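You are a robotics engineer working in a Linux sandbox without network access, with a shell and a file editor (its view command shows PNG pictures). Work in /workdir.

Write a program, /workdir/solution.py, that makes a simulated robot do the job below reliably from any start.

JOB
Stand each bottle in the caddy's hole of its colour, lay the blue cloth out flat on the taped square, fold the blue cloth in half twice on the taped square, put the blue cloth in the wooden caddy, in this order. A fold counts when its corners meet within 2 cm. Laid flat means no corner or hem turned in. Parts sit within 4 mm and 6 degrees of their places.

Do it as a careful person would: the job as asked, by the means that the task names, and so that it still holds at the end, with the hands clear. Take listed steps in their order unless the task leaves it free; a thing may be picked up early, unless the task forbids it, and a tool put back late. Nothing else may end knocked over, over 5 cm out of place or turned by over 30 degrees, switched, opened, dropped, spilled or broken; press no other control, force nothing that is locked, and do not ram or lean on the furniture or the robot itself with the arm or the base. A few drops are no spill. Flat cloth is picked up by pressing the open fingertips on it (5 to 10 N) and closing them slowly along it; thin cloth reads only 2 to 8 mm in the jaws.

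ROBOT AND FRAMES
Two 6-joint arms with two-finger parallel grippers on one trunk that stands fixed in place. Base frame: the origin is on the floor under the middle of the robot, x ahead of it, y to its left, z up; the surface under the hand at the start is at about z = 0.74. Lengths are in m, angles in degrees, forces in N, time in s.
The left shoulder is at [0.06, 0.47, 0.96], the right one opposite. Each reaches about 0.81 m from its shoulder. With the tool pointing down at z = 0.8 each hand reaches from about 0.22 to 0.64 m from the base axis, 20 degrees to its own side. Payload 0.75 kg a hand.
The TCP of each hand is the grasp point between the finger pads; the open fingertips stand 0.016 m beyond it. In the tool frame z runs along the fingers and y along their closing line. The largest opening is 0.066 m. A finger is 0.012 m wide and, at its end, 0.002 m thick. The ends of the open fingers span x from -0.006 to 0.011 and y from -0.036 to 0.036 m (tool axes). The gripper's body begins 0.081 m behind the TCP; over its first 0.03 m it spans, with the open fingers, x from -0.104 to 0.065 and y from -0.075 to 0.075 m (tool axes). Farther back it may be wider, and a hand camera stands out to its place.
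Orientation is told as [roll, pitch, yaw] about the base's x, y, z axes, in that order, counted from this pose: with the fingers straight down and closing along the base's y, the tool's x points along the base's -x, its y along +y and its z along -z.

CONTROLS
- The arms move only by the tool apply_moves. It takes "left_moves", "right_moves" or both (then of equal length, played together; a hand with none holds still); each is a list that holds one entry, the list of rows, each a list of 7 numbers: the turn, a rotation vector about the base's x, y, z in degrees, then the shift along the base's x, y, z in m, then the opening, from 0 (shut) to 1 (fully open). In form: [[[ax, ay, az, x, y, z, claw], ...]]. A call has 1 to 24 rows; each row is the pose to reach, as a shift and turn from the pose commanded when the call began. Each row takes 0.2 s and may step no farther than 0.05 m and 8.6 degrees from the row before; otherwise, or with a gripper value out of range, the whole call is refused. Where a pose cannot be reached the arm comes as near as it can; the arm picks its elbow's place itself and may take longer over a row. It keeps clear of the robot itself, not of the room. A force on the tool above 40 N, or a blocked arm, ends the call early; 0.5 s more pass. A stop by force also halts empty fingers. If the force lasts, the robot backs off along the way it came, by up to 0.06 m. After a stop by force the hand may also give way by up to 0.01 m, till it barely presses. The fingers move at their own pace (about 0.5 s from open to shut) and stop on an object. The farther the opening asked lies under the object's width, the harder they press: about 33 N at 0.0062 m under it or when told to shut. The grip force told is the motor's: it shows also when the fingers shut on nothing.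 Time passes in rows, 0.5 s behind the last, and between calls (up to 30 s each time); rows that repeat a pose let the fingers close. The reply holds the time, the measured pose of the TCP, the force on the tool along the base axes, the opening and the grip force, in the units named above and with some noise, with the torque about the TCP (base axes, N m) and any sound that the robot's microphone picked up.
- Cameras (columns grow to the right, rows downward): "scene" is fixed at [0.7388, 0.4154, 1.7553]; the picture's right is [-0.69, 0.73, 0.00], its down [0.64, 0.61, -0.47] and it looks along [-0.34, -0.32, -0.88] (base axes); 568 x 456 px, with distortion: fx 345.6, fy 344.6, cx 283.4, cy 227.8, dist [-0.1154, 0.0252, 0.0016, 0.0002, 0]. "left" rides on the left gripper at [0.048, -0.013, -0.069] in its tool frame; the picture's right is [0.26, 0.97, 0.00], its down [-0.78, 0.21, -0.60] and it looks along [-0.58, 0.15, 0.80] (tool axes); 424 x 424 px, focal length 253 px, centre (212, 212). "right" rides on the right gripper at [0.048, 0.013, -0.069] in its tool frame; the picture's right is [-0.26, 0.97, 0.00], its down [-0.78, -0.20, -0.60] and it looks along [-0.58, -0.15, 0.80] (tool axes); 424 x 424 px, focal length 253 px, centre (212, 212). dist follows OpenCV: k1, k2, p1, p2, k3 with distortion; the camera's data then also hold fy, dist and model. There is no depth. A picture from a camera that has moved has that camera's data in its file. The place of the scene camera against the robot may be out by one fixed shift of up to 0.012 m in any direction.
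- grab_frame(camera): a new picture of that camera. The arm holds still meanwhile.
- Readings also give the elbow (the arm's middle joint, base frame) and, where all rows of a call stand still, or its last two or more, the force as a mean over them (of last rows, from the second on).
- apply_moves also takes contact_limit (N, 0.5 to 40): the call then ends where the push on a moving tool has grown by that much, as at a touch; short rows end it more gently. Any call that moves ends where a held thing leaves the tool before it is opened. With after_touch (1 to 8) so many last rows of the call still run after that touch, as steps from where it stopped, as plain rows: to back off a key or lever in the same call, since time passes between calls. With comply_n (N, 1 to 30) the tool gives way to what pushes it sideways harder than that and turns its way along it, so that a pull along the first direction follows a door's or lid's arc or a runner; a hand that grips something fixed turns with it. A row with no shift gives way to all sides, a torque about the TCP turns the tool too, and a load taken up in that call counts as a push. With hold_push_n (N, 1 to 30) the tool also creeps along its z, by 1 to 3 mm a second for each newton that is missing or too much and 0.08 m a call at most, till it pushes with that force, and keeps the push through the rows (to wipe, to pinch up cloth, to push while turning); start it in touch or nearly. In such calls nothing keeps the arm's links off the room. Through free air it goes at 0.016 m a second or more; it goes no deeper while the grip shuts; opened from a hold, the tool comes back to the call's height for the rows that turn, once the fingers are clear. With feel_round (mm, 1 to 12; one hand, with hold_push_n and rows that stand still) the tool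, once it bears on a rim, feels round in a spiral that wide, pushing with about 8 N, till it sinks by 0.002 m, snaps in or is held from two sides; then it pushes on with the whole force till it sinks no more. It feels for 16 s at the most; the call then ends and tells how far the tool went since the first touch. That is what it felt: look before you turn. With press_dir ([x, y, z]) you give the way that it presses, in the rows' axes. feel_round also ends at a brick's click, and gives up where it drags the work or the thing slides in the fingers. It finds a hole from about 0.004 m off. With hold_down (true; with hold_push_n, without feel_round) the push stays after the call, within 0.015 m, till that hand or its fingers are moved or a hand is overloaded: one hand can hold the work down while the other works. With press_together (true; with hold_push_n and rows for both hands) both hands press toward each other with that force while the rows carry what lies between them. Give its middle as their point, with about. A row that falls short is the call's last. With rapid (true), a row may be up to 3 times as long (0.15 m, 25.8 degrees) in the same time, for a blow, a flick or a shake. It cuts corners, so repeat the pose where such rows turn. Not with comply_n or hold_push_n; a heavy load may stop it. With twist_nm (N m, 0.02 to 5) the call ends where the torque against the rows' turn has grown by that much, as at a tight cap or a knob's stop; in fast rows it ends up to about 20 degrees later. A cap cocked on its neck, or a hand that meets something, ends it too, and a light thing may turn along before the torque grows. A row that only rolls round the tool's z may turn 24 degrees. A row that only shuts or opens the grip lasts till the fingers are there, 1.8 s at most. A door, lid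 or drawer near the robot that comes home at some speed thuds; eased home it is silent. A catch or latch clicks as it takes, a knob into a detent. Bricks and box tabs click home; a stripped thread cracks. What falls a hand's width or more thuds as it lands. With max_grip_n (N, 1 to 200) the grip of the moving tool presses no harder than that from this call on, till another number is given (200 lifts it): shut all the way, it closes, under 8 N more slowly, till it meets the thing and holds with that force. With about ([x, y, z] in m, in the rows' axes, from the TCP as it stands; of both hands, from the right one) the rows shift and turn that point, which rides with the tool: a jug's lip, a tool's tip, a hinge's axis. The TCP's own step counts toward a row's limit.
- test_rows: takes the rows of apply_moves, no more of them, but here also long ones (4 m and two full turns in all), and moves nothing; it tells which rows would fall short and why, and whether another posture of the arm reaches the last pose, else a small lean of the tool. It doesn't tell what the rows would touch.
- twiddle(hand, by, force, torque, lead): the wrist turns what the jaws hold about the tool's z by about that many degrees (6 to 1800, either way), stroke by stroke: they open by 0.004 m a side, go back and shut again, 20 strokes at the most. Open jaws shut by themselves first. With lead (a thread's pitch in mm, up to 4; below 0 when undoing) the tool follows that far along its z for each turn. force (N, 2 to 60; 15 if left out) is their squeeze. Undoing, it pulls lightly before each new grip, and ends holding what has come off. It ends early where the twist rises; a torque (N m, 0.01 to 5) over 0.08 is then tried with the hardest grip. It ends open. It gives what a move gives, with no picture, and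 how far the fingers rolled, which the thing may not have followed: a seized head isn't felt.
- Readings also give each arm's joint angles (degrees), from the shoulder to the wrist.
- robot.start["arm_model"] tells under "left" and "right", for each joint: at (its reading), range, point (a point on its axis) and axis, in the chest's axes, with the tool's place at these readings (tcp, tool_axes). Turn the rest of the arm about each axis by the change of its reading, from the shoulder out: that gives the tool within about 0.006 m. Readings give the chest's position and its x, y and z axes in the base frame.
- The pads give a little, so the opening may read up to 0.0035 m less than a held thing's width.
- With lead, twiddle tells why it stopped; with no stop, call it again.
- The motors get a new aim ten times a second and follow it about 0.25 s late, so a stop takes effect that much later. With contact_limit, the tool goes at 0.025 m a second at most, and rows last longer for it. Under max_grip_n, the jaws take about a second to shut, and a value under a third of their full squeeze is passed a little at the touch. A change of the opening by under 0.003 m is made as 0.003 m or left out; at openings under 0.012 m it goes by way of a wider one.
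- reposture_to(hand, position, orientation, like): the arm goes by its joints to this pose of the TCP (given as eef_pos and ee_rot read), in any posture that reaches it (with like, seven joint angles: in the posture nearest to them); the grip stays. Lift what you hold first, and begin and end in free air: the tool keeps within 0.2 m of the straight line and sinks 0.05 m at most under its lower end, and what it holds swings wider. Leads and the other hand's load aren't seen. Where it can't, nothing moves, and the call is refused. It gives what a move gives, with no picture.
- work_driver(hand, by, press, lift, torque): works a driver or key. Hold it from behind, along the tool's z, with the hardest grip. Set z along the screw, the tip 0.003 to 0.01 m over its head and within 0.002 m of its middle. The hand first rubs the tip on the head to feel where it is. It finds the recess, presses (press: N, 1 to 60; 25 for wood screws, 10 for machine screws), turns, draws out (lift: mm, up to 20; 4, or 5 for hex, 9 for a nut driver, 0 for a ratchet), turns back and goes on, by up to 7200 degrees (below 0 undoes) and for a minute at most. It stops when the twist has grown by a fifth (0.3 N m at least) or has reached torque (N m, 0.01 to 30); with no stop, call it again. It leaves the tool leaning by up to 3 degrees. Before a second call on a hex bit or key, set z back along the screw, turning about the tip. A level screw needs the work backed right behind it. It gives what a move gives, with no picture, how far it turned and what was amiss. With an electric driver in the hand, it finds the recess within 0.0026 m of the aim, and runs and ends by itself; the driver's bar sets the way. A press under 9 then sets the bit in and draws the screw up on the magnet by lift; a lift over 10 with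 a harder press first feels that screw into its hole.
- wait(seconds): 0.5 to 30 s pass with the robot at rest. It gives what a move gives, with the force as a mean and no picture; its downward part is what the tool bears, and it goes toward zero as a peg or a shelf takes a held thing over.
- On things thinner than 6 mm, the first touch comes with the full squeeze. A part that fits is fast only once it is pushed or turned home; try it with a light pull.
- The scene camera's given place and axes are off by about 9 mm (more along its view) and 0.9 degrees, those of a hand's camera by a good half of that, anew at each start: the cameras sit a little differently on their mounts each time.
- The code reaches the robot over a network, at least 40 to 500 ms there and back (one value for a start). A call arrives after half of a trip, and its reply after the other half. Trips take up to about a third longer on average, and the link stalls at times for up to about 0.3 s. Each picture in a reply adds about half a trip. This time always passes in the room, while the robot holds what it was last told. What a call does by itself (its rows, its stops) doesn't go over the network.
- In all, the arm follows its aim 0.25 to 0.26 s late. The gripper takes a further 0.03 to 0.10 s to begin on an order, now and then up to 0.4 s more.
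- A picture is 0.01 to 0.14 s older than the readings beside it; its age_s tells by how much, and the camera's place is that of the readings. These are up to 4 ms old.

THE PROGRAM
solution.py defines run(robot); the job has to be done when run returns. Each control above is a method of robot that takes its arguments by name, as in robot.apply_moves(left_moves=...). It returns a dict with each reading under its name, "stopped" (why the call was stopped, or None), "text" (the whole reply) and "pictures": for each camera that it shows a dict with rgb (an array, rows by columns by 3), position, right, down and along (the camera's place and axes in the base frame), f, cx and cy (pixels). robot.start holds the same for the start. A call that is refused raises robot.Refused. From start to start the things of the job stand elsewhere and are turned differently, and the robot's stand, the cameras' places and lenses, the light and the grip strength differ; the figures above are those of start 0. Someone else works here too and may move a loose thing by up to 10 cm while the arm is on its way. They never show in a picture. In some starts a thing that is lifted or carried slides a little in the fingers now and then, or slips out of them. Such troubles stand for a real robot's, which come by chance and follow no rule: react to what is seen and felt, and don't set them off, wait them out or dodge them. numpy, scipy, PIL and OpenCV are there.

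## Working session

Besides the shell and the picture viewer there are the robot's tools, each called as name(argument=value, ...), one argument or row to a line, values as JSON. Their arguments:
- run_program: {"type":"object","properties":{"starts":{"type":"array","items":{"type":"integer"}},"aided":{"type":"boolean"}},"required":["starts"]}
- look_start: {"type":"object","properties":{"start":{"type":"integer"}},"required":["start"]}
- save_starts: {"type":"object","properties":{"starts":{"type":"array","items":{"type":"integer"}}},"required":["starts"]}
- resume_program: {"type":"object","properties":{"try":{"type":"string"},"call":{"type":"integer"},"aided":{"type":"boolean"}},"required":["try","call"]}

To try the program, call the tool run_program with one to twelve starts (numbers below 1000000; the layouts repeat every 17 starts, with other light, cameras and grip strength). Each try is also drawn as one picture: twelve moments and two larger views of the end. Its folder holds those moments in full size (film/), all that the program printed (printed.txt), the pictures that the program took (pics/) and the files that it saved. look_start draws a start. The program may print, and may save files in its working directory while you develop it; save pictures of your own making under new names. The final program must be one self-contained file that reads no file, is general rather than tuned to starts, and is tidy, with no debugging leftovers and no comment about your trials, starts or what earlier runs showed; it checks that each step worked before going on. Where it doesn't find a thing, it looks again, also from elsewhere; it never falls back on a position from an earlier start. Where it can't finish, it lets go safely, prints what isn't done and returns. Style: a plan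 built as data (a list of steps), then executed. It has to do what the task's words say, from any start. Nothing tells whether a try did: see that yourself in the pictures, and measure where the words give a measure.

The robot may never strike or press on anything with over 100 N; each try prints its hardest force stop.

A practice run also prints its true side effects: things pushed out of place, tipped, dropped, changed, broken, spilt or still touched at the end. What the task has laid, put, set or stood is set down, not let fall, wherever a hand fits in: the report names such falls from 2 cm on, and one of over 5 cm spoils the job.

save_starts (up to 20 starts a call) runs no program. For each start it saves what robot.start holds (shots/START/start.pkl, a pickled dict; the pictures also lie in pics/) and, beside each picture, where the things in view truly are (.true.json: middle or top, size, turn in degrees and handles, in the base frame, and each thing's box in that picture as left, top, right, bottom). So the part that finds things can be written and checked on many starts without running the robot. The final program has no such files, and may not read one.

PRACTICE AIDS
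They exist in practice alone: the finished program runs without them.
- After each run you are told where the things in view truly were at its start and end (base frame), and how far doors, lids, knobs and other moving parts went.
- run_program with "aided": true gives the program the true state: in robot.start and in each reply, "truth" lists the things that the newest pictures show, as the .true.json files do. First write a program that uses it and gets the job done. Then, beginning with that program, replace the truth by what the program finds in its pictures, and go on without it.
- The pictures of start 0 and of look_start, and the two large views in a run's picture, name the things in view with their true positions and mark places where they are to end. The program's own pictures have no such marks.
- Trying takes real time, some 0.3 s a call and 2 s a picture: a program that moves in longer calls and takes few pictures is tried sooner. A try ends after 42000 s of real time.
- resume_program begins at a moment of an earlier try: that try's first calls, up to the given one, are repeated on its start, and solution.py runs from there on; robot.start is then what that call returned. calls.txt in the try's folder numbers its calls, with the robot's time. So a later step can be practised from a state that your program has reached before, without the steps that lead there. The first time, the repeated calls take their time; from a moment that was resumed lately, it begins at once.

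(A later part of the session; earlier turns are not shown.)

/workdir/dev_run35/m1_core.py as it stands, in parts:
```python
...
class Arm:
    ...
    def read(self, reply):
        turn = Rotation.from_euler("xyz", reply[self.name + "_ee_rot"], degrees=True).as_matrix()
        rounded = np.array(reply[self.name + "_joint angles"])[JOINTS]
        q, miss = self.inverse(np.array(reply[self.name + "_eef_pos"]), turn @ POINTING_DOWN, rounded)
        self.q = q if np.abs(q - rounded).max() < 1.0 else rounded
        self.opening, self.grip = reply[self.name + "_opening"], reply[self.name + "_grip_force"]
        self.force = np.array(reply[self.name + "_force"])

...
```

```bash
cd /workdir/dev; cat t59.py | head -30; python3 t59.py 035 | cut -c1-220
```

```text
"""fold 2: corners before and after, as (toward spine, along ridge toward hems, z) against their mean; order: layers from bottom"""
import sys,re,glob,ast,numpy as np
from scipy.spatial.distance import cdist
def C(l): return np.array(ast.literal_eval(re.search(r'\[\[.*?\]\]',l).group(0)),float)
for run in sys.argv[1:]:
  for f in sorted(glob.glob(f'/workdir/runs/{run}_start*/out.txt')):
    L=open(f).read().split('\n')
    for i,l in enumerate(L):
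        if 'FOLD 2' not in l: continue
        k=next((j for j in range(i,len(L)) if 'SURVEY' in L[j]),None)
        if k is None: continue
        ops=[x.split(' op')[1].split()[0] for x in L[i:k] if ' shut ' in x][:2]; F=[x.split(' F ')[1].split()[0] for x in L[i:k] if ' shut ' in x][:2]
        name=f.split('/')[-2].replace('_start',':')
        if any('MISHAP' in x for x in L[i:k]): print(name,l.split()[0],ops,F,'mishap'); continue
        f1=max((j for j in range(i) if 'FOLD 1' in L[j]),default=None)
        if f1 is None or L[f1].strip().endswith('P'): continue
        A=C([x for x in L[:f1] if 'SURVEY' in x][-1]); H=C([x for x in L[:i] if 'SURVEY' in x][-1]); B=C(L[k])
        near=np.argsort(A[:,0])[:2]; far=np.argsort(A[:,0])[2:]
        near=near[np.argsort(-A[near,1])]; far=far[np.argsort(-A[far,1])]
        # near hem ends up on top; the left end of the halved cloth goes underneath
        order=[near[0],far[0],far[1],near[1]]
        h=[np.linalg.norm(H[near[j]]-H[far[j]]).round() for j in (0,1)]
        D=B[order]-[*B[:,:2].mean(0),0]
        print(name,l.split()[0],ops,F,'half',[int(x) for x in h],'x',D[:,0].round().astype(int),'y',D[:,1].round().astype(int),'z',D[:,2].astype(int),'=> %d/%d'%(cdist(B[:,:2],B[:,:2]).max(),cdist(B,B).max()),L[k].split('area')[1].replace(' ','')[4:])
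035:76 [256 ['12.9', '3.9'] ['10.8', '9.2'] mishap
035:76 [286 ['2.7', '3.9'] ['11.3', '8.9'] half [10, 6] x [ 13 -20 -19  27] y [ 19 -30 -25  35] z [4 1 9 1] => 80/80 [[168,156],3,[31,23,15,37]]
035:76 [504 ['4.2', '3.9'] ['10.3', '14.9'] half [14, 6] x [-10 -16  10  14] y [ 3 -5  0  3] z [ 1  9  9 13] => 31/31 [[147,140],2,[6,6,9,11]]
035:76 [704 ['12.0', '4.2'] ['12.0', '9.9'] mishap
035:76 [731 ['12.9', '12.6'] ['11.4', '10.9'] mishap
035:76 [758 ['12.9', '11.4'] ['12.7', '13.8'] mishap
035:76 [785 ['12.9', '4.8'] ['11.2', '9.1'] mishap
035:77 [195 ['5.3', '4.7'] ['11.5', '11.1'] half [3, 4] x [ 9 -9 -3  2] y [  7 -10   1   2] z [1 1 3 7] => 24/24 [[147,131],-3,[14,6,10,11]]
035:77 [440 ['11.8', '7.5'] ['10.1', '11.2'] mishap
035:77 [470 ['11.8', '10.5'] ['11.7', '13.1'] mishap
035:77 [495 ['11.5', '11.0'] ['12.1', '13.4'] mishap
035:77 [521 ['11.5', '6.0'] ['12.3', '10.6'] mishap
035:77 [774 ['4.5', '3.2'] ['12.1', '10.1'] half [7, 2] x [ 0 -2 -4  6] y [-4 -4  2  6] z [1 6 8 7] => 13/13 [[144,132],-2,[7,7,7,9]]
035:78 [262 ['11.6', '4.1'] ['10.8', '9.4'] mishap
035:78 [293 ['6.7', '3.9'] ['13.5', '10.1'] half [13, 11] x [  0 -10  -7  18] y [  2 -12   0  10] z [1 9 9 1] => 35/35 [[137,145],0,[11,9,10,14]]
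035:78 [813 ['5.0', '5.0'] ['10.4', '11.7'] half [2, 18] x [-6 -3 -6 14] y [ 4 -9  8 -4] z [ 4 14 21 29] => 23/33 [[143,131],0,[7,7,9,14]]
035:80 [232 ['5.1', '3.9'] ['11.6', '9.5'] half [3, 4] x [ 6 -7 -6  8] y [ 4 -6 -4  5] z [1 2 3 6] => 18/19 [[141,139],5,[14,8,6,9]]
035:80 [570 ['4.7', '3.9'] ['8.4', '10.5'] half [4, 12] x [ 5  0 -4  0] y [ 5 -2  0 -4] z [ 4  5  7 14] => 10/14 [[142,130],2,[4,7,8,8]]
035:80 [840 ['4.3', '4.3'] ['11.0', '10.9'] half [12, 12] x [16 -4 -7 -6] y [-7  4 -3  7] z [ 2  1 12 12] => 26/27 [[144,130],3,[10,8,9,9]]
035:81 [254 ['2.3', '3.5'] ['13.0', '11.6'] half [10, 8] x [ 25 -21 -26  21] y [ 38 -37 -31  31] z [1 1 2 1] => 87/87 [[176,150],1,[34,27,12,45]]
035:81 [435 ['12.0', '1.8'] ['12.6', '11.1'] mishap
035:81 [460 ['11.7', '4.1'] ['11.7', '9.6'] mishap
035:81 [486 ['11.5', '4.1'] ['12.2', '12.0'] mishap
035:81 [515 ['11.0', '4.1'] ['12.0', '13.6'] mishap
035:81 [613 ['3.9', '4.1'] ['14.2', '12.4'] half [7, 4] x [18 -3 -7 -7] y [ 16   4 -10 -11] z [1 1 1 7] => 36/37 [[135,150],9,[8,10,16,11]]
035:82 [603 ['4.1', '3.8'] ['11.9', '10.3'] half [8, 12] x [ 6 -1 -1 -4] y [ 2  0 -2  0] z [ 1  3  4 17] => 10/18 [[142,128],4,[4,9,7,8]]
035:82 [827 ['11.3', '10.8'] ['12.0', '10.6'] mishap
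035:82 [853 ['11.1', '9.7'] ['11.6', '10.7'] mishap
035:82 [882 ['11.9', '8.9'] ['11.8', '10.4'] mishap
035:82 [909 ['3.5', '3.5'] ['8.7', '9.1'] half [37, 14] x [ 19   2 -10 -10] y [  8 -32   1  22] z [1 1 1 1] => 55/55 [[147,154],6,[19,30,9,7]]
035:83 [255 ['5.6', '5.0'] ['10.2', '10.0'] half [9, 9] x [10 -6 -6  2] y [10 -2 -3 -5] z [ 1  5  6 13] => 21/21 [[143,133],0,[11,7,12,11]]
035:83 [457 ['4.3', '4.0'] ['10.8', '9.7'] half [10, 14] x [-1 -6 -7 13] y [-3 -7  1  9] z [ 1  6 11 15] => 24/26 [[145,138],0,[9,10,11,12]]
035:83 [691 ['5.3', '4.3'] ['8.8', '9.9'] half [5, 8] x [ 24  14 -22 -16] y [ 4 -2  0 -2] z [2 4 1 9] => 46/46 [[159,132],-2,[3,8,10,10]]
035:83 [832 ['4.0', '4.3'] ['11.8', '9.4'] half [7, 12] x [ 10 -10 -10  11] y [  8 -11  -4   6] z [1 4 5 8] => 27/27 [[153,129],-4,[19,8,8,18]]
035:84 [263 ['9.9', '3.2'] ['12.5', '11.0'] mishap
035:84 [292 ['4.2', '3.2'] ['10.7', '10.7'] mishap
035:84 [600 ['12.8', '4.4'] ['10.9', '11.5'] mishap
035:84 [626 ['12.4', '6.1'] ['12.8', '12.6'] mishap
035:84 [654 ['12.8', '4.4'] ['14.3', '9.1'] mishap
035:84 [680 ['12.4', '4.2'] ['13.9', '8.7'] mishap
035:85 [252 ['3.7', '3.4'] ['11.8', '12.3'] half [7, 3] x [ 10 -23   6   6] y [  2 -21   8  10] z [1 3 2 4] => 42/42 [[150,141],-5,[23,11,9,25]]
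035:85 [361 ['11.9', '4.1'] ['12.0', '13.3'] mishap
035:85 [388 ['12.0', '4.2'] ['14.2', '12.4'] mishap
035:85 [417 ['4.9', '3.8'] ['10.8', '8.7'] half [2, 13] x [ 1 -5 -4  9] y [-2 -6  0  7] z [ 1  4  6 10] => 19/20 [[142,134],8,[9,9,8,6]]
035:85 [678 ['11.8', '3.4'] ['11.7', '13.2'] mishap
035:85 [793 ['11.0', '4.1'] ['13.3', '10.6'] mishap
035:85 [818 ['8.6', '4.0'] ['14.1', '11.2'] mishap
035:85 [844 ['11.8', '4.1'] ['11.8', '11.7'] mishap
035:86 [272 ['12.2', '10.9'] ['11.7', '14.8'] mishap
035:86 [300 ['11.7', '4.2'] ['10.4', '13.9'] mishap
035:86 [329 ['3.9', '3.9'] ['13.6', '10.4'] half [2, 5] x [ 3 -1 -4  1] y [ 2 -2 -1  1] z [1 2 8 9] => 7/10 [[133,139],7,[7,9,8,7]]
035:86 [480 ['4.7', '3.9'] ['12.6', '9.7'] half [9, 4] x [ 9 -1 -3 -4] y [ 4  4 -4 -4] z [1 2 3 5] => 15/15 [[141,134],1,[4,8,11,6]]
035:86 [687 ['12.0', '4.2'] ['10.9', '9.4'] mishap
035:86 [717 ['11.7', '3.4'] ['10.4', '14.5'] mishap
035:86 [746 ['12.0', '4.2'] ['9.6', '12.1'] mishap
035:86 [775 ['11.7', '3.9'] ['10.5', '14.8'] mishap
035:87 [381 ['2.3', '2.9'] ['13.4', '12.0'] half [5, 4] x [ 20 -15 -21  15] y [ 28 -20 -36  30] z [1 1 8 2] => 76/76 [[174,143],5,[34,24,7,38]]
035:87 [566 ['3.6', '3.8'] ['10.2', '9.3'] half [27, 8] x [18 -6 -7 -5] y [14 -7 -8  1] z [1 1 2 6] => 33/33 [[143,131],0,[9,7,11,17]]
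035:87 [720 ['4.2', '3.2'] ['12.4', '9.5'] half [10, 5] x [ 4  2 -2 -4] y [ 3  1 -3 -1] z [1 4 4 9] => 8/11 [[142,131],0,[6,7,7,9]]
```

```bash
cd /workdir/dev; cat t57.py | head -20; python3 t57.py 035 | cut -c1-200
```

```text
"""fold-1 errors in the fold's frame: top minus bottom corner: (toward ridge, along ridge, up) for left and right end"""
import sys,re,glob,ast,numpy as np
def C(l): return np.array(ast.literal_eval(re.search(r'\[\[.*?\]\]',l).group(0)),float)
for run in sys.argv[1:]:
  for f in sorted(glob.glob(f'/workdir/runs/{run}_start*/out.txt')):
    L=open(f).read().split('\n')
    for i,l in enumerate(L):
        if 'FOLD 1' in l:
            pre=[x for x in L[:i] if 'SURVEY' in x][-1]; post=next((x for x in L[i:] if 'SURVEY' in x),None)
            if post is None: continue
            A,B=C(pre),C(post); P=l.strip().endswith('P')
            near=np.argsort(A[:,0])[:2]; far=np.argsort(A[:,0])[2:]
            near=near[np.argsort(-A[near,1])]; far=far[np.argsort(-A[far,1])]
            top,bot=(far,near) if P else (near,far)
            r=B[bot[0],:2]-B[bot[1],:2]; r/=np.linalg.norm(r); w=np.array([r[1],-r[0]])*(-1 if P else 1)
            d=B[top]-B[bot]
            ops=[x.split('op')[1].split()[0] for x in L[i:i+25] if ' shut ' in x][:2]
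            print(f.split('/')[-2],'P' if P else 'Q',ops,[[int(round(x)) for x in (e[:2]@w,e[:2]@r,e[2])] for e in d],'flat z top',A[top,2].astype(int),'bot',A[bot,2].astype(int), pre.split('area')[1].replace(' ','')[4:])
035_start76 Q ['2.7', '2.7'] [[-4, -8, 1], [7, 0, 1]] flat z top [1 1] bot [1 2] [[254,274],4,[10,10,7,12]]
035_start76 Q ['2.7', '2.7'] [[0, 1, 14], [0, -1, 6]] flat z top [10  1] bot [5 7] [[276,257],-2,[6,6,11,8]]
035_start76 Q ['2.7', '2.7'] [[1, 0, 2], [1, 1, 8]] flat z top [1 8] bot [15  2] [[256,277],-2,[7,6,9,5]]
035_start77 Q ['2.5', '2.5'] [[-2, 2, 2], [2, 1, 3]] flat z top [1 2] bot [6 5] [[259,274],0,[7,3,5,4]]
035_start77 Q ['2.5', '2.5'] [[15, 10, 9], [-2, 8, 1]] flat z top [2 1] bot [ 5 17] [[275,255],0,[6,27,11,6]]
035_start77 Q ['2.5', '2.5'] [[1, 3, 6], [0, 1, 2]] flat z top [3 1] bot [8 1] [[256,276],-4,[8,7,12,7]]
035_start78 Q ['2.6', '2.6'] [[-3, 3, 11], [0, 5, 2]] flat z top [3 1] bot [7 2] [[278,256],-2,[12,9,12,3]]
035_start78 Q ['2.6', '2.5'] [[-1, -1, 2], [6, 8, 15]] flat z top [ 1 17] bot [16  1] [[257,276],-4,[15,8,22,8]]
035_start80 Q ['2.3', '2.7'] [[0, 2, 2], [-1, 3, 2]] flat z top [1 1] bot [3 1] [[274,254],0,[4,8,5,4]]
035_start80 Q ['2.3', '2.7'] [[-1, 4, 2], [3, 7, 10]] flat z top [1 8] bot [10  4] [[254,274],5,[9,6,11,6]]
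035_start80 Q ['2.3', '2.3'] [[1, -11, 3], [-5, -9, 5]] flat z top [1 1] bot [ 4 13] [[256,274],5,[10,43,6,11]]
035_start81 Q ['2.5', '2.5'] [[2, 4, 9], [-1, 8, 1]] flat z top [5 1] bot [7 1] [[258,277],-3,[8,5,10,7]]
035_start81 Q ['2.5', '2.3'] [[1, -7, 7], [-4, -4, 1]] flat z top [6 1] bot [6 1] [[276,255],0,[4,11,1,8]]
035_start81 Q ['2.3', '2.5'] [[0, -4, 6], [1, -2, 3]] flat z top [7 1] bot [4 7] [[275,256],8,[3,8,4,9]]
035_start82 Q ['2.4', '2.4'] [[0, -8, 2], [1, -5, 11]] flat z top [1 5] bot [2 6] [[256,276],4,[4,14,4,9]]
035_start82 Q ['2.2', '2.4'] [[-21, -18, 3], [0, -15, 4]] flat z top [7 2] bot [1 1] [[278,255],1,[6,14,14,13]]
035_start83 Q ['2.5', '2.5'] [[1, -4, 8], [5, 4, 7]] flat z top [7 8] bot [11  5] [[258,276],2,[10,8,5,7]]
035_start83 Q ['2.5', '2.5'] [[1, 6, 8], [1, 11, 9]] flat z top [7 9] bot [23  1] [[254,279],-1,[10,6,25,4]]
035_start83 Q ['2.5', '2.5'] [[0, 3, 4], [1, 4, 7]] flat z top [1 3] bot [11  6] [[257,277],-3,[12,8,14,6]]
035_start83 Q ['2.5', '2.5'] [[1, 6, 4], [1, 10, 6]] flat z top [1 4] bot [4 6] [[255,279],-1,[12,5,12,5]]
035_start84 Q ['2.1', '2.5'] [[34, 21, 0], [-6, 21, 1]] flat z top [1 1] bot [1 5] [[276,255],-6,[3,7,10,10]]
035_start84 Q ['2.5', '2.5'] [[0, 8, 10], [-1, 4, 1]] flat z top [5 1] bot [11  3] [[258,275],2,[6,9,22,3]]
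035_start85 Q ['2.4', '2.6'] [[-1, -2, 7], [-1, -3, 1]] flat z top [3 1] bot [3 3] [[276,256],3,[5,11,5,5]]
035_start85 Q ['2.6', '2.6'] [[1, -1, 2], [1, 7, 8]] flat z top [1 5] bot [3 4] [[257,272],1,[6,6,7,7]]
035_start85 Q ['2.4', '2.4'] [[-32, -26, -2], [4, -13, 4]] flat z top [1 4] bot [ 1 11] [[276,256],1,[8,14,7,7]]
035_start85 Q ['2.5', '2.6'] [[-2, -4, 1], [2, -1, 6]] flat z top [1 5] bot [1 5] [[273,256],4,[5,9,7,9]]
035_start86 Q ['2.1', '2.6'] [[4, 6, 0], [0, 5, 1]] flat z top [1 1] bot [1 1] [[277,256],5,[7,8,9,6]]
035_start86 Q ['2.6', '2.6'] [[5, -4, 7], [4, -1, 2]] flat z top [5 1] bot [1 3] [[256,275],0,[6,6,3,7]]
035_start86 Q ['2.6', '2.6'] [[2, 6, 0], [7, 3, 2]] flat z top [1 1] bot [4 1] [[273,258],-4,[9,5,14,5]]
035_start87 Q ['2.5', '2.5'] [[3, 4, 0], [-1, 4, 1]] flat z top [3 1] bot [1 1] [[256,275],-1,[6,5,9,5]]
035_start87 Q ['2.5', '2.5'] [[-21, -16, 6], [3, -6, 4]] flat z top [7 1] bot [5 8] [[257,274],0,[7,7,6,10]]
035_start87 Q ['2.5', '2.5'] [[3, -1, 10], [-1, -2, 4]] flat z top [6 1] bot [1 5] [[252,274],1,[8,11,9,8]]
```

```bash
cd /workdir/dev; python3 t59.py 026 028 | cut -c1-150; grep -h "FOLD 2" ../runs/028_start3[6-9]/out.txt | head -5 | cut -c1-200; ls ../runs | sed 's/_start.*//' | uniq -c | awk '{printf "%s:%s ", $2,$1}'; sed -n 1,130p r5.py | cut -c1-200 | head -135
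```

```text
026:24 [378 ['2.9', '2.5'] ['[-2.4', '[-6.5'] mishap
026:24 [392 ['3.0', '2.2'] ['[-3.3', '['] mishap
026:24 [406 ['3.6', '2.2'] ['[-0.8', '[-1.1'] mishap
026:26 [280 ['2.3', '6.4'] ['[-1.1', '['] mishap
026:26 [297 ['2.3', '2.5'] ['[', '['] mishap
026:26 [314 ['2.3', '2.1'] ['[-1.1', '[1.'] mishap
026:26 [332 ['2.3', '3.0'] ['[-0.5', '[-4.6'] half [127, 23] x [  8 -20   8   4] y [ 34 -59  -7  32] z [ 1 13  2  4] => 97/98 [[156,161],2,[25,16,7,29
026:32 [317 ['2.3', '6.1'] ['[', '['] mishap
026:32 [334 ['3.2', '3.7'] ['[', '['] half [9, 5] x [10 -2 -4 -4] y [ 0 -2  0  2] z [1 1 2 4] => 15/15 [[144,130],3,[6,10,8,4]]
026:34 [279 ['2.2', '2.1'] ['[0.4', '[-5.9'] mishap
026:34 [293 ['2.1', '1.9'] ['[', '[-4.6'] mishap
026:34 [311 ['2.6', '2.1'] ['[-4.2', '['] mishap
028:36 [336 ['2.2', '0.0'] ['18.8', '9.4'] mishap
028:36 [353 ['2.5', '0.0'] ['22.9', '13.3'] mishap
028:36 [371 ['2.5', '0.0'] ['26.4', '13.9'] mishap
028:36 [389 ['13.1', '0.0'] ['22.9', '13.5'] mishap
028:36 [405 ['2.2', '4.7'] ['22.0', '14.3'] half [17, 10] x [ 17 -16 -16  14] y [ 17 -27 -19  28] z [1 1 1 7] => 62/62 [[163,144],11,[20,15,26,35]]
028:38 [328 ['2.6', '0.0'] ['19.4', '10.8'] mishap
028:38 [346 ['3.8', '0.0'] ['26.2', '12.4'] mishap
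028:38 [365 ['3.5', '2.3'] ['25.3', '10.3'] half [5, 12] x [ 0 -8 -8 16] y [ -3 -10   6   6] z [ 2  3  1 12] => 28/29 [[134,146],0,[13,25,10,5]]
028:40 [255 ['2.7', '0.7'] ['23.3', '10.3'] mishap
028:40 [274 ['3.4', '2.0'] ['18.8', '12.2'] half [7, 4] x [ 9 -8 -3  3] y [ -2 -22  14  10] z [1 1 1 4] => 36/36 [[148,137],1,[15,18,10,7]]
028:42 [205 ['4.8', '4.5'] ['17.7', '12.7'] half [4, 6] x [ 4  4 -4 -4] y [ 1 -2  2  0] z [ 1  2 10 15] => 8/15 [[142,129],0,[5,10,7,7]]
028:44 [280 ['4.4', '2.1'] ['19.0', '11.8'] half [2, 3] x [ 7  5 -7 -6] y [-1  2 -1 -1] z [1 3 2 4] => 14/14 [[141,129],4,[4,22,7,5]]
028:46 [303 ['3.6', '2.1'] ['25.1', '11.8'] half [5, 10] x [ 11   3 -10  -5] y [ 10   3  -2 -10] z [4 8 3 5] => 25/25 [[128,147],0,[4,31,14,13]]
028:46 [482 ['2.6', '4.9'] ['21.6', '13.0'] mishap
028:46 [501 ['3.9', '3.9'] ['17.3', '14.2'] half [24, 6] x [  0 -12  10   2] y [-2 -8  6  4] z [ 1  1  9 19] => 26/27 [[134,141],0,[10,11,11,12]]
[336 t=512.7] FOLD 2 [-0.113  0.002] [ 0.005 -0.047] -23 14
[353 t=550.2] FOLD 2 [-0.118  0.006] [ 0.005 -0.037] -19 20
[371 t=579.1] FOLD 2 [-0.119  0.007] [ 0.003 -0.033] -18 20
[389 t=612.7] FOLD 2 [-0.121  0.016] [ 0.002 -0.026] -19 20
[405 t=637.4] FOLD 2 [-0.118  0.022] [-0.002 -0.033] -25 20
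002:1 003:3 004:12 005:12 006:8 007:12 008:12 009:1 010:1 011:1 012:1 013:1 014:1 015:1 016:1 017:1 018:1 019:1 020:1 021:1 022:1 023:1 024:1 025:1 026:12 027:1 028:12 029:6 030:1 031:1 032:12 033:12 034:12 035:12 def threestep(self, w1=0.056, d1=0.02, w2=0.056, d2=0.108, w3=0.034, d3=0.064, open1=0.016, spine=-1, hand="right", **more):
    rig = self.rig
    o = self.outline(); c, a, b, (w, l) = long_box(o)
    b = b * spine
    line = lambda d: c + b * (w / 2 - d)
    p = easiest(ridge(self, hand, line(d1), a, w1, layers=2))
    say("THREESTEP", p.yaw, p.lean, p.place)
    rig.move(leg(**{hand: to(at(p.place, HOVER), p.R, 1.0), OTHER[hand]: to(at([0.06, 0.2], 0.22), tool(-120), 1.0)}), leg(**{hand: to()}))
    rig.look(hand, "hover")
    for d, width in ((d2, w2), (d3, w3)):
        ridge_take(self, [p], lift=0.02)
        rig.move(leg(rows=1, **{hand: to(at(p.grip, 0.005))}), leg(rows=2, **{hand: to(claw=open1 / JAW)}), leg(**{hand: to()}), leg(0.02, **{hand: to(at(p.grip, 0.06))}))
        rig.look(OTHER[hand], "watch"); say("   let go", cloth_mm())
        p = easiest(ridge(self, hand, line(d), a, width, [p.sense], layers=2))
        rig.move(leg(**{hand: to(at(p.place, 0.06), p.R, width / JAW)}))
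    ridge_take(self, [p])
    rig.look(OTHER[hand], "watch"); say("   third", cloth_mm())
    hang_and_lay(self, p, l / 2 - 0.026, -a, c - 0.06 * a, **more)

def lay_pair(self, pinches, L, way, end, tilt=20, run=0.19, gap=0.014, taut=0.004, floor=0.008, watch=True):
    rig = self.rig
    pl, pr = pinches
    middle, span, was = (pl.grip + pr.grip) / 2, dist(pl.grip, pr.grip) + taut, heading(pl.grip - pr.grip)
    line = 90 + wrap(heading(way), 180)
    def station(place, height, share=0.0, line=line):
        return {p.hand: to(at(place + SIDE[p.hand] * span / 2 * along(line), height), tilted(tool(p.yaw + line - was, p.lean), way, tilt * share)) for p in pinches}
    start = end - run * way
    rig.move(leg(0.025, **station(middle, 0.6 * L, 0, was)), leg(0.025, **station(middle, L + 0.03, 0, was)),
             *[leg(0.025, **station(middle + s * (start - middle), L + 0.028, 0, was + s * (line - was))) for s in (0.25, 0.5, 0.75, 1)], leg(rows=3, **station(start, L + 0.014)))
    rig.look("scene", "hang"); say("   hang", cloth_mm(), spread_of()); show(rig, "hang")
    self.check_holds(HANDS)
    rig.move(leg(0.02, **station(end - (run - 0.09) * way, L - 0.016)), leg(0.015, **station(end - 0.05 * way, 0.68 * L, 0.3)), leg(0.018, **station(end - 0.018 * way, 0.3 * L, 0.8)), leg(0.012, **sta
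    rig.look("scene", "set"); say("   set", cloth_mm(), spread_of()); show(rig, "set")
    P = {h: self.arms[h].aim[0] + 0.002 * UP for h in HANDS}
    out = {h: -self.arms[h].pose()[1][:, 2] for h in HANDS}
    rig.move(leg(rows=2, **{h: to(P[h], claw=gap / JAW) for h in HANDS}), leg(left=to(), right=to()), leg(0.012, **{h: to(P[h] + 0.035 * out[h]) for h in HANDS}), leg(0.03, **{h: to(P[h] + 0.06 * out[
    rig.look("left", "off"); say("   off", cloth_mm(), spread_of())

def plain_ridge(self, hand, place, yaw, lean, width, layers=1):
    p = Pinch(self.arms[hand], place, along(yaw + 90), width / 2, 1, lean, layers)
    p.opening, p.R = width, tool(yaw, lean)
    say("   ridge", hand, np.round(p.place, 3), round(yaw), lean, "reach", p.arm.reaches(at(p.place), p.R), "low", round(np.sort(p.shape[:, 2])[16] - TABLE, 3))
    return p

def fold1t(self, width=0.038, inset=0.02, theta=60, centre=(-0.015, 0.02), leans=(0, 24), **more):
    rig = self.rig
    o = self.outline(); nr, fr, fl, nl = o.box
    across = unit(nl + fl - nr - fr)
    pl = plain_ridge(self, "left", (nl + fl) / 2 - inset * across, heading(-across), leans[0], width)
    pr = plain_ridge(self, "right", (nr + fr) / 2 + inset * across, heading(across), leans[1], width)
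    rig.move(leg(**{p.hand: to(at(p.place, HOVER), p.R, 1.0) for p in (pl, pr)}), leg(left=to(), right=to()))
    [rig.look(h, "hover") for h in HANDS]
    ridge_take(self, [pl, pr])
    way = -along(-theta)
    lay_pair(self, [pl, pr], (o.sides[0] - width) / 2, way, np.array(centre) + way * (o.sides[0] / 4 - width / 2 + 0.004), **more)

def fold2t(self, w1=0.05, d1=0.018, w2=0.05, d2=0.02, leans=(32, -24), lift1=0.012, end=(-0.06, 0.0), sign=-1, **more):
    rig = self.rig
    o = self.outline(); c, a, b, (w, l) = long_box(o)
    pl = plain_ridge(self, "left", c - b * (w / 2 - d1), heading(b), leans[0], w1, 2)
    pr = plain_ridge(self, "right", c + b * (w / 2 - d2), heading(b) + 180 * (leans[1] > 0), leans[1], w2, 2)
    say("   clearance", cdist(pl.shape, pr.shape).min())
    rig.move(leg(left=to(at(pl.place - 0.04 * b, HOVER), pl.R, 1.0), right=to(at(pr.place + 0.05 * b, HOVER), pr.R, 1.0)), leg(left=to(), right=to()))
    [rig.look(h, "hover") for h in HANDS]
    ridge_take(self, [pl], lift=lift1)
    rig.look("right", "watch"); say("   first", cloth_mm())
    ridge_take(self, [pr], lift=lift1)
    rig.look("scene", "both"); say("   second", cloth_mm()); show(rig, "both")
    lay_pair(self, [pl, pr], (l - w2) / 2, sign * AHEAD, np.array(end), **more)

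def along_mm(a, b, c):
    C = SPY.cloth()[:, :2] - c
    return np.round(np.c_[C @ a, C @ b] * 1000).astype(int).tolist()

def air_take(self, p, height, lift, steps=0):
    rig, h = self.rig, p.hand
    goal = lambda z, w=p.opening: {h: to(at(p.place, z), p.R, w / JAW)}
    rig.move(leg(0.03, **goal(0.035)), leg(0.01, **goal(height + 0.008)))
    rig.settle([h], 0.0015, 0.0015)
    rig.move(leg(0.004, **goal(height)), free=False)
    rig.look(h, "down"); show(rig, "down", h)
    for w in np.linspace(p.opening, 0, steps + 2)[1:]:
        for rows in (3, 1):
            with suppress(Stopped):
                rig.move(leg(rows=rows, **goal(height, w)), leg(**{h: to()}), free=False, max_grip_n=200)
                break
        if steps: rig.look(h, "closing")
    p.grip = p.arm.pose()[0][:2]
    rig.move(leg(0.012, rows=2, **{h: to(at(p.grip, lift))}))
    rig.look(h, "up"); report_hold(p)

def fold2u(self, pre=(), w1=0.062, d1=0.035, w2=0.04, d2=0.014, leans=(32, -28), lift1=0.03, force=7.0, h2=0.005, end=(-0.06, 0.0), sign=-1, steps=0, lay=True, **more):
    rig = self.rig
    o = self.outline(); c, a, b, (w, l) = long_box(o)
    say("   halved", along_mm(a, b, c))
    pl = plain_ridge(self, "left", c - b * (w / 2 - d1), heading(b), leans[0], w1, 2)
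    pr = plain_ridge(self, "right", c + b * (w / 2 - d2), heading(b) + 180 * (leans[1] > 0), leans[1], w2, 2)
    say("   clearance", cdist(pl.shape, pr.shape).min())
    rig.move(leg(left=to(at(pl.place - 0.04 * b, HOVER), pl.R, 1.0), right=to(at(pr.place + 0.05 * b, HOVER), pr.R, 1.0)), leg(left=to(), right=to()))
    [rig.look(h, "hover") for h in HANDS]
    for d, width in pre:
        p = plain_ridge(self, "left", c - b * (w / 2 - d), heading(b), 24, width, 2)
        ridge_take(self, [p], force, lift=0.02)
        rig.move(leg(0.012, left=to(at(p.grip, 0.008))), leg(rows=2, left=to(claw=0.022 / JAW)), leg(left=to()), leg(0.02, left=to(at(p.grip, 0.05))), leg(left=to(at(pl.place, 0.05), pl.R, w1 / JAW)))
        rig.look("right", "watch"); say("   pre", along_mm(a, b, c))
    ridge_take(self, [pl], force, lift=lift1)
    rig.look("right", "watch"); say("   first", along_mm(a, b, c))
    if h2 is None:
        ridge_take(self, [pr], force, lift=lift1)
    else:
        air_take(self, pr, h2, lift1, steps)
    say("   second", along_mm(a, b, c))
    if lay:
        lay_pair(self, [pl, pr], (l - w2) / 2, sign * AHEAD, np.array(end), floor=0.011, **more)
        self.outline(); say(spread_of())

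def fold2s(self, w1=0.04, d1=0.02, w2=0.04, d2=0.022, leans=(30, -22), force=7.0, end=(-0.06, 0.0), sign=-1, lay=True, **more):
    rig = self.rig
    o = self.outline(); c, a, b, (w, l) = long_box(o)
    say("   halved", along_mm(a, b, c))
    pl = plain_ridge(self, "left", c - b * (w / 2 - d1), heading(b), leans[0], w1, 2)
    pr = plain_ridge(self, "right", c + b * (w / 2 - d2), heading(b) + 180 * (leans[1] > 0), leans[1], w2, 2)
    say("   clearance", cdist(pl.shape, pr.shape).min())
    rig.move(leg(left=to(at(pl.place - 0.02 * b, HOVER), pl.R, 1.0), right=to(at(pr.place + 0.03 * b, HOVER), pr.R, 1.0)), leg(left=to(), right=to()))
    [rig.look(h, "hover") for h in HANDS]
    ridge_take(self, [pl, pr], force, lift=0.02)
    say("   second", along_mm(a, b, c))
    if lay:
        lay_pair(self, [pl, pr], (l - w2) / 2, sign * AHEAD, np.array(end), floor=0.011, **more)
        self.outline(); say(spread_of())
```

```bash
cd /workdir/runs; for d in 0{09,10,11,12,13,14,15,16,17,18,19,20,21,22,23,24,25,27,30,31}_start*; do echo "$d: $(ls $d | tr '\n' ' ' | cut -c1-60) $(grep -v -E 'settle|press|miss mm|shift' $d/out.txt | cut -c1-110 | sed -E 's/^\[[0-9]+ t=[0-9.]+\] *//' | grep -E '^[A-Z]{4}|op |^\[' | tail -7 | tr '\n' '|' | cut -c1-420)"; done; ls /workdir/runs/009_start*/; ls /workdir/runs | grep -v _start | head -50
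```

```text
009_start12: calls.pkl calls.txt film film.png log.pkl out.txt pics print hold right op 2.2 corners at [113, 276, 273, 106]|SURVEY open 0.52 [[57, -140, 1], [58, 135, 1], [66, 134, 1], [56, -136, 9]] area 0.49 [[129, 277]|[275, 274, 9, 8, 271, 270]|FOLD 2 -2.993004984450934 16 [0.0028 0.001 ]|hold right op 2.2 corners at [141, 144, 128, 121]|SURVEY open 0.3 [[-35, 5, 1], [-4, 111, 1], [20, 51, 14], [7, 29, 1]] area 0.25 [[143, 182], 45, |[110, 73, 48, 66, 83, 29]|
010_start12: calls.pkl calls.txt film film.png log.pkl out.txt pics print ["left hand out of reach, approached as far as the arm can: row 17 (row 17: the arm would mee|SURVEY open 0.51 [[-27, -104, 1], [-92, 128, 1], [-6, 150, 1], [-22, -118, 6]] area 0.47 [[140, 2|[241, 255, 16, 89, 256, 269]|FOLD 2 [-0.0668  0.154 ] [-0.0762 -0.1176]|hold left op 1.5 corners at [230, 36, 53, 244]|SURVEY open 0.3 [[-27, -101, 1], [-41, 33, 1], [-23, -100, 8], [-20, -115, 8]] area 0.28 [[140, 1|[135, 8, 17
011_start12: calls.pkl calls.txt film film.png job.py log.pkl out.txt pic SURVEY open 0.52 [[57, -140, 1], [58, 135, 1], [66, 134, 1], [56, -136, 9]] area 0.49 [[129, 277],|FOLD 2 [0.0161 0.1388] [ 0.002  -0.1374]|hold left op 1.9 corners at [240, 52, 55, 232]|SURVEY open 0.27 [[58, -131, 1], [54, -6, 39], [59, -132, 9], [59, -125, 7]] area 0.25 [[134, 163|[131, 8, 9, 130, 123, 7]|
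012_start12: calls.pkl calls.txt film film.png job.py log.pkl out.txt pic SURVEY open 0.52 [[57, -140, 1], [58, 135, 1], [66, 134, 1], [56, -136, 9]] area 0.49 [[129, 276],|FOLD 2 [0.0165 0.1385] [ 0.0022 -0.1375]|hold left op 1.9 corners at [252, 47, 49, 246]|['left hand out of reach, approached as far as the arm can: row 1 (row 1: joint 2 at its end |SURVEY open 0.35 [[55, -131, 1], [113, -77, 5], [26, -183, 8], [54, -126, 10]] area 0.32 [[180, 1|[79, 60, 10, 137, 77, 64]|
013_start12: calls.pkl calls.txt film film.png job.py log.pkl out.txt pic PTEST L {'bite': 0.024, 'margin': 0.008, 'thick': 0.0015, 'force': 10, 'follow': 1.0, 'rows': 7, '|RESULT op 1.5 z [ 1. 65.] dist [108.  54.]|PTEST R {'bite': 0.024, 'margin': 0.008, 'thick': 0.0, 'force': 10, 'follow': 1.0, 'rows': 7, 'le|RESULT op 1.9 z [ 1. 86.] dist [114.  48.]|
014_start12: calls.pkl calls.txt film film.png job.py log.pkl out.txt pic PTEST L {'bite': 0.034, 'margin': 0.008, 'thick': 0.0018, 'force': 10, 'follow': 1.0, 'rows': 7, '|RESULT op 4.0 z [98. 99.] dist [37. 51.]|PTEST R {'bite': 0.016, 'margin': 0.008, 'thick': 0.0012, 'force': 10, 'follow': 1.0, 'rows': 7, |RESULT op 1.5 z [ 1. 77.] dist [114.  46.]|
015_start12: calls.pkl calls.txt film film.png job.py log.pkl out.txt pic RESULT op 1.9 z [ 1. 76.] dist [111.  57.]|PTEST R {'bite': 0.038, 'margin': 0.008, 'thick': 0.002, 'force': 8, 'follow': 1.0, 'rows': 6, 'l|STOPPED stopped in row 1 (right hand): the held thing left the tool; the commanded pose is now th|['stopped in row 1 (right hand): the held thing left the tool; the commanded pose is now the |STOPPED stopped in row 1 (right hand): the held thing left the tool; the commanded pose
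016_start12: calls.pkl calls.txt film film.png job.py log.pkl out.txt pic hold right op 2.2 corners at [112, 274, 274, 107]|SURVEY open 0.5 [[-150, -55, 5], [-3, 179, 8], [1, 178, 5], [-146, -52, 1]] area 0.47 [[128, 276]|[276, 278, 6, 5, 272, 273]|FOLD 2 [0.0384 0.1573] [-0.0931 -0.0852] 61.53355097808662 0.12756067548646757 0.2758749063148780|hold left op 2.8 corners at [242, 45, 37, 238]|SURVEY open 0.26 [[-166, -70, 6], [-138, -117, 29], [-133, -96, 23], [-162, -66, 1]] area 0.22 [[|[5
017_start12: calls.pkl calls.txt film film.png job.py log.pkl out.txt pic TWOSTEP -3.0683739170850686 8 [-0.0414  0.0037]|STOPPED stopped in row 5 (right hand): the held thing left the tool; the commanded pose is now th|['stopped in row 5 (right hand): the held thing left the tool; the commanded pose is now the |hold right op 3.4 corners at [160, 151, 152, 155]|hold right op 3.4 corners at [124, 118, 115, 118]|SURVEY open 0.27 [[23, 60, 2], [2, 67, 1], [13, 58, 2], [29, 45, 1]] area 0.24 [
018_start12: calls.pkl calls.txt film film.png job.py log.pkl out.txt pic SURVEY open 0.52 [[57, -140, 1], [58, 135, 1], [66, 134, 1], [56, -136, 9]] area 0.49 [[129, 276],|THREESTEP -2.980788663119611 8 [-0.0415  0.0032]|hold right op 8.4 corners at [162, 153, 155, 158]|
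019_start12: calls.pkl calls.txt film film.png job.py log.pkl out.txt pic hold right op 2.2 corners at [114, 276, 271, 107]|SURVEY open 0.52 [[-107, -102, 1], [132, 34, 1], [129, 36, 3], [-101, -103, 8]] area 0.48 [[127, |[275, 273, 9, 4, 270, 269]|hold left op 2.5 corners at [161, 158, 152, 158]|hold right op 4.7 corners at [116, 119, 115, 89]|SURVEY open 0.26 [[59, -52, 1], [61, -55, 2], [58, -51, 5], [31, -63, 1]] area 0.24 [[144, 128], |[4, 4, 30, 6, 31, 30]|
020_start12: calls.pkl calls.txt film film.png job.py log.pkl out.txt pic SURVEY open 0.52 [[-107, -102, 1], [132, 34, 1], [129, 36, 3], [-101, -103, 8]] area 0.48 [[127, 2|hold left op 4.0 corners at [140, 137, 131, 135]|hold right op 0.0 corners at [140, 135, 131, 134]|
021_start12: calls.pkl calls.txt film film.png job.py log.pkl out.txt pic SURVEY open 0.52 [[-107, -102, 1], [132, 34, 1], [129, 36, 3], [-101, -103, 8]] area 0.48 [[127, 2|hold left op 1.9 corners at [160, 160, 154, 157]|hold right op 3.4 corners at [124, 120, 115, 120]|SURVEY open 0.26 [[54, -64, 1], [60, -65, 2], [56, -64, 4], [25, -41, 6]] area 0.23 [[144, 124], |[6, 4, 37, 5, 43, 39]|
022_start12: calls.pkl calls.txt film film.png job.py log.pkl out.txt pic ["left hand out of reach, approached as far as the arm can: row 3 (row 3: the arm would meet t|
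023_start12: calls.pkl calls.txt film film.png job.py log.pkl out.txt pic 
024_start12: calls.pkl calls.txt film film.png job.py log.pkl out.txt pic 
025_start12: calls.pkl calls.txt film film.png job.py log.pkl out.txt pic SURVEY open 1.0 [[-150, -126, 1], [-117, 149, 4], [133, 114, 1], [104, -147, 8]] area 0.97 [[256, |hold left op 1.9 corners at [274, 94, 117, 273]|hold right op 2.2 corners at [113, 273, 273, 107]|SURVEY open 0.5 [[-157, -77, 6], [30, 123, 6], [12, 132, 8], [-157, -77, 1]] area 0.47 [[126, 274|hold left op 2.2 corners at [123, 116, 114, 149]|hold right op 0.0 corners at [153, 161, 166, 159]|
027_start32: calls.pkl calls.txt film film.png job.py log.pkl out.txt pic [([32, 26, 19, 13, 7, 0, 0, 0], {})] t 450.5 ['39.5/0', '39.2/0']|[([32, 26, 19, 13], {}), ([0, 0], {})] t 463.8 ['38.1/0', '38.5/0']|[([0, 0], {})] t 477.2 ['37.8/0', '38.9/0']|[([32, 26, 19, 13, 7, 0, 0, 0], {'max_grip_n': 200})] t 487.5 ['37.4/0', '38.2/0']|[([0, 0], {'max_grip_n': 30})] t 500.8 ['38.2/0', '38.3/0']|[([0, 0], {'max_grip_n': 20})] t 510.8 ['37.7/0', '38.9/0']|[([32, 26, 19, 13, 0, 0], {'max_grip_n'
030_start0: calls.pkl calls.txt film film.png log.pkl out.txt pics print LEAN 0 44 model 15 [([-0.9, 1.9, -2.3], 0.2, [-3.3, 8.9, 2.9]), ([-2.3, -2.5, -8.9], 1.1, [9.3, 8.|LEAN 0 40 model 7 [([0.2, 2.4, -3.5], 0.3, [-4.4, 10.0, 2.2]), ([-2.5, -2.0, -7.9], 0.8, [7.3, 6.5|LEAN 0 36 model 8 [([0.1, 2.2, -3.5], 0.3, [-3.2, 7.6, 2.0]), ([-2.3, -2.2, -7.8], 1.0, [9.5, 8.4,|LEAN 0 32 model 13 [([0.6, 2.5, -3.4], 0.4, [-4.8, 10.6, 2.2]), ([-2.3, -2.5, -8.1], 1.0, [7.0, 6.|LEAN 1 56 model 13 [([-0
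031_start0: calls.pkl calls.txt film film.png log.pkl out.txt pics print LEAN 0 24 model 9 [([2.2, 1.4, -2.1], 0.6, [-1.5, 4.4, 2.1]), ([-3.0, -2.5, -3.1], 0.7, [-2.0, -1.|LEAN 0 20 model 10 [([1.6, -0.1, -1.6], 0.5, [0.4, -3.2, 2.9]), ([-2.6, -3.3, -6.4], 0.5, [3.6, 4.|['left hand out of reach, approached as far as the arm can: row 3 (row 3: the arm would meet t|LEAN 0 16 model 4 [([-4.3, -0.8, 4.5], 0.9, [-7.4, 10.7, -2.9]), ([-2.3, -6.3, -5.6], 1.3, [8.8, 9|['left hand out of reach, ap
calls.pkl
calls.txt
film
film.png
log.pkl
out.txt
pics
printed.txt
solution.py
```

```bash
cd /workdir/dev; grep -h -E "^def " r[1-9]*.py | cut -c1-200; cat q.sh rq.py; ls ../tmp | head -40
```

```text
def ridge(self, hand, place, way, width, senses=(1, -1), layers=1, leans=(0, 8, 16, 24, 32, -8, -16)):
def tilted(R, way, degrees):
def lay_down(self, pinches, way, end, length, floor=0.0, tilt=28, drag=0.03, via=None, gap=0.014, taut=0.004):
def fold1(self, width=0.034, inset=0.02, end=(-0.13, 0.015)):
def fold2(self, width=0.04, share=0.5):
def sweep(self, hand, edge, outward, bite, sense, lean, thick=0.0028, margin=0.007, most=14, follow=1.0):
def fold2e(self, bite=0.026, share=0.55, lean=24, hand="left", tilt=0, short=0.004, **more):
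def grip_state(rig, tag):
def ridge_pair(cloth, leans=(16, 16)):
def closure_test(rig, cloth, schemes):
def run(robot):
def ptest(self, hand, where, bite=0.024, margin=0.008, thick=0.0015, force=7.0, follow=1.0, rows=7, lean=16, share=0.55, bias=0.0, back=True, film=False):
def ridge_take(self, pinches, force=7.0, lift=0.028):
def fold1n(self, width=0.038, inset=0.02, theta=30, centre=(-0.03, 0.03), sign=1, tilt=20, run=0.19, gap=0.014):
def loop_take(self, hand, edge, outward, sense, lean, bite=0.038, margin=0.008, thick=0.0021, force=7.0, rows=8, floor=0.0014):
def long_box(o):
def fold2n(self, share=0.5, lean=16, tilt=0, short=0.004, wipe=0.045, wipe_h=0.007, wipe_press=0.0, watch=True, **more):
def hang_and_lay(self, p, L, way, end, tilt=25, run=0.19, floor=0.0, gap=0.016, lean=None, hold_at=None):
def twostep(self, w1=0.056, d1=0.02, w2=0.046, d2=0.068, lift1=0.02, open1=0.022, spine=-1, hand="right"):
def threestep(self, w1=0.056, d1=0.02, w2=0.056, d2=0.108, w3=0.034, d3=0.064, open1=0.016, spine=-1, hand="right", **more):
def lay_pair(self, pinches, L, way, end, tilt=20, run=0.19, gap=0.014, taut=0.004, floor=0.008, watch=True):
def plain_ridge(self, hand, place, yaw, lean, width, layers=1):
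def fold1t(self, width=0.038, inset=0.02, theta=60, centre=(-0.015, 0.02), leans=(0, 24), **more):
def fold2t(self, w1=0.05, d1=0.018, w2=0.05, d2=0.02, leans=(32, -24), lift1=0.012, end=(-0.06, 0.0), sign=-1, **more):
def along_mm(a, b, c):
def air_take(self, p, height, lift, steps=0):
def fold2u(self, pre=(), w1=0.062, d1=0.035, w2=0.04, d2=0.014, leans=(32, -28), lift1=0.03, force=7.0, h2=0.005, end=(-0.06, 0.0), sign=-1, steps=0, lay=True, **more):
def fold2s(self, w1=0.04, d1=0.02, w2=0.04, d2=0.022, leans=(30, -22), force=7.0, end=(-0.06, 0.0), sign=-1, lay=True, **more):
def shift_both(self, d, dz=0.0, step=0.015):
def holding(rig):
def closeup(self, hand, place, yaw, tag="close", lean=35, back=0.035, h=0.022):
def dab(self, hand, place, yaw, lean=10, claw=0.05, force=7):
def probe(rig, hand, p, R):
def draw_in(self, pinches, L, end, line_end=90, y0=0.0, tilt=25, gap=0.014, taut=0.004, floor=0.008, back=-0.243):
def fold1e(self, width=0.038, inset=0.02, theta=38, centre=(-0.032, -0.012), leans=(16, 16), **more):
def fold2w(self, w1=0.04, d1=0.022, w2=0.04, d2=0.02, leans=(30, -22), force=7.0, end=(0.0, 0.0), **more):
#!/bin/bash
# q.sh START FOLDER CALL 'code' : queue a job
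f=/workdir/tmp/queue/s$1_$(date +%s%N).py
printf 'rig, bottles, cloth = resumed(robot, "%s", %s)\n%s\n' "$2" "$3" "$4" > $f
@harness
def run(robot):
    import glob
    for f in sorted(glob.glob(f"/workdir/tmp/queue/s{START}_*.py")):
        try:
            os.rename(f, "job.py")
        except OSError:
            continue
        break
    code = open("job.py").read()
    say("JOB", time.strftime("%H:%M:%S"), code.strip().replace("\n", " ; "))
    exec(code, globals(), dict(robot=robot))
a.png
apex.npy
bottle_views.pkl
cal.pkl
cal_008_start12.pkl
calls.pkl
h_left.png
h_right.png
log.pkl
m0.png
m1.png
m2.png
mock.txt
mock0.txt
probes.jsonl
queue
sheet.png
taken
tips.pkl
```

```bash
cd /workdir/dev; python3 - <<'E'
import re,glob,ast,numpy as np
def C(l): return np.array(ast.literal_eval(re.search(r'\[\[.*?\]\]',l).group(0)),float)
for run in ('007','008'):
  for f in sorted(glob.glob(f'/workdir/runs/{run}_start*/out.txt')):
    L=open(f).read().split('\n')
    for i,l in enumerate(L):
        if 'FOLD 1' in l:
            pre=[x for x in L[:i] if 'SURVEY' in x][-1]; k=next((j for j in range(i,len(L)) if 'SURVEY' in L[j]),None)
            if k is None: continue
            A,B=C(pre),C(L[k]); m=np.linalg.norm((B-A)[:,:2],axis=1); o=np.argsort(m); bot=o[:2]; top=o[2:]
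            bot=bot[np.argsort(-A[bot,1])]; top=top[np.argsort(-A[top,1])]
            print(f.split('/')[-2],l.split(']',1)[1][:50],'bottom moved',(B-A)[bot,:2].astype(int).tolist(),'top-bottom',(B[top]-B[bot]).astype(int).tolist())
E
grep -n -A42 "def fold_once" ../dev_run8/m5_cloth.py | cut -c1-200 | head -70
```

```text
008_start12  FOLD 1 bottom moved [[0, 0], [0, 0]] top-bottom [[250, -34, -3], [254, -21, 7]]
008_start12  FOLD 1 bottom moved [[0, 0], [0, 0]] top-bottom [[250, -34, -3], [254, -21, 7]]
008_start12  FOLD 1 bottom moved [[25, 10], [29, 10]] top-bottom [[-31, -6, -2], [-11, 14, 5]]
008_start12  FOLD 1 bottom moved [[18, 4], [1, -1]] top-bottom [[-4, -7, 7], [7, -5, 2]]
008_start13  FOLD 1 bottom moved [[23, -4], [-4, -1]] top-bottom [[11, -1, 11], [-2, 10, 0]]
008_start16  FOLD 1 bottom moved [[21, -1], [17, -6]] top-bottom [[-21, 0, 0], [5, 18, 8]]
008_start20  FOLD 1 bottom moved [[0, 0], [0, 0]] top-bottom [[-22, 249, 0], [-22, 237, -4]]
008_start20  FOLD 1 bottom moved [[0, 0], [0, 0]] top-bottom [[-22, 249, 0], [-22, 237, -4]]
008_start20  FOLD 1 bottom moved [[0, 0], [0, 0]] top-bottom [[-22, 249, 0], [-22, 237, -4]]
008_start20  FOLD 1 bottom moved [[0, 0], [0, 0]] top-bottom [[-22, 249, 0], [-22, 237, -4]]
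008_start20  FOLD 1 bottom moved [[0, 0], [0, 0]] top-bottom [[-22, 249, 0], [-22, 237, -4]]
008_start20  FOLD 1 bottom moved [[0, 0], [0, 0]] top-bottom [[-22, 249, 0], [-22, 237, -4]]
008_start20  FOLD 1 bottom moved [[0, 0], [0, 0]] top-bottom [[-22, 249, 0], [-22, 237, -4]]
008_start20  FOLD 1 bottom moved [[0, 0], [0, 0]] top-bottom [[-22, 249, 0], [-22, 237, -4]]
008_start21  FOLD 1 bottom moved [[0, 0], [0, 0]] top-bottom [[-10, 246, -2], [-8, 243, 10]]
008_start21  FOLD 1 bottom moved [[0, 0], [0, 0]] top-bottom [[-10, 246, -2], [-8, 243, 10]]
008_start21  FOLD 1 bottom moved [[0, 0], [0, 0]] top-bottom [[-10, 246, -2], [-8, 243, 10]]
008_start21  FOLD 1 bottom moved [[0, 0], [0, 0]] top-bottom [[-10, 246, -2], [-8, 243, 10]]
008_start21  FOLD 1 bottom moved [[0, 0], [0, 0]] top-bottom [[-10, 246, -2], [-8, 243, 10]]
008_start21  FOLD 1 bottom moved [[0, 0], [0, 0]] top-bottom [[-10, 246, -2], [-8, 243, 10]]
008_start21  FOLD 1 bottom moved [[0, 0], [0, 0]] top-bottom [[-10, 246, -2], [-8, 243, 10]]
008_start21  FOLD 1 bottom moved [[0, 0], [0, 0]] top-bottom [[-10, 246, -2], [-8, 243, 10]]
008_start22  FOLD 1 bottom moved [[16, 18], [18, 12]] top-bottom [[37, -9, 9], [44, 9, 2]]
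008_start23  FOLD 1 bottom moved [[18, 10], [-2, 15]] top-bottom [[-2, -22, 5], [17, -11, 18]]
398:    def fold_once(self):
399-        """Lays the far hem on the near one."""
400-        say("FOLD 1")  #dev
401-        near_right, far_right, far_left, near_left = self.outline().corners()
402-        best = self.hem_pinches(far_left, far_right, along(heading(far_left.place - far_right.place) - 90), TUNE["fold_bite"])
403-        if best is None:
404-            raise Trouble("the far corners are out of reach")
405-        self.take(*best[1])
406-        inward = INSET * unit(near_right.place - near_left.place)
407-        self.turn_over(best[1], (near_left.place + inward, near_right.place - inward))
408-
409-    def is_folded(self, parts):
410-        outline = self.outline()
411-        return outline.found and (np.abs(outline.sides - self.flat_sides / parts) < 0.035).all() and outline.area > 0.75 * outline.sides.prod()
412-
413-    def is_halved(self):
414-        return self.is_folded([2, 1])
415-
416-    def fold_twice(self):
417-        """Lays the left end of the halved cloth on its right end."""
418-        say("FOLD 2")  #dev
419-        near_right, far_right, far_left, near_left = self.outline().corners()
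420-        share = 0.5 - TUNE["fold2_shift"]
421-        edge, target = (near.place + share * (far.place - near.place) for near, far in ((near_left, far_left), (near_right, far_right)))
422-        pinch = easiest(self.pinches("left", edge, unit(edge - target), TUNE["fold_bite"], [1], layers=2))
423-        self.rig.move(leg(right=resting("right")))
424-        self.take(pinch)
425-        self.turn_over([pinch], [target])
426-
427-    def is_quartered(self):
428-        return self.is_folded([2, 2])
429-
430-    # Putting it away.
431-
432-    def stow(self):
433-        """Takes the folded cloth by one side and draws it into the caddy's tray."""
434-        say("STOW", TUNE["stow"])  #dev
435-        outline, caddy = self.outline(), self.bottles.caddy
436-        near_right, far_right, far_left, near_left = outline.box
437-        edge = {"spine": near_left + far_left, "open": near_right + far_right, "hems": near_left + near_right, "far": far_left + far_right, "corner": 2 * near_right}[TUNE["stow"]] / 2
438-        middle = outline.box.mean(0)
439-        pinch = easiest(self.pinches("right", edge, unit(edge - middle), TUNE["stow_bite"], layers=4))
440-        self.rig.move(leg(left=resting("left")))
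```

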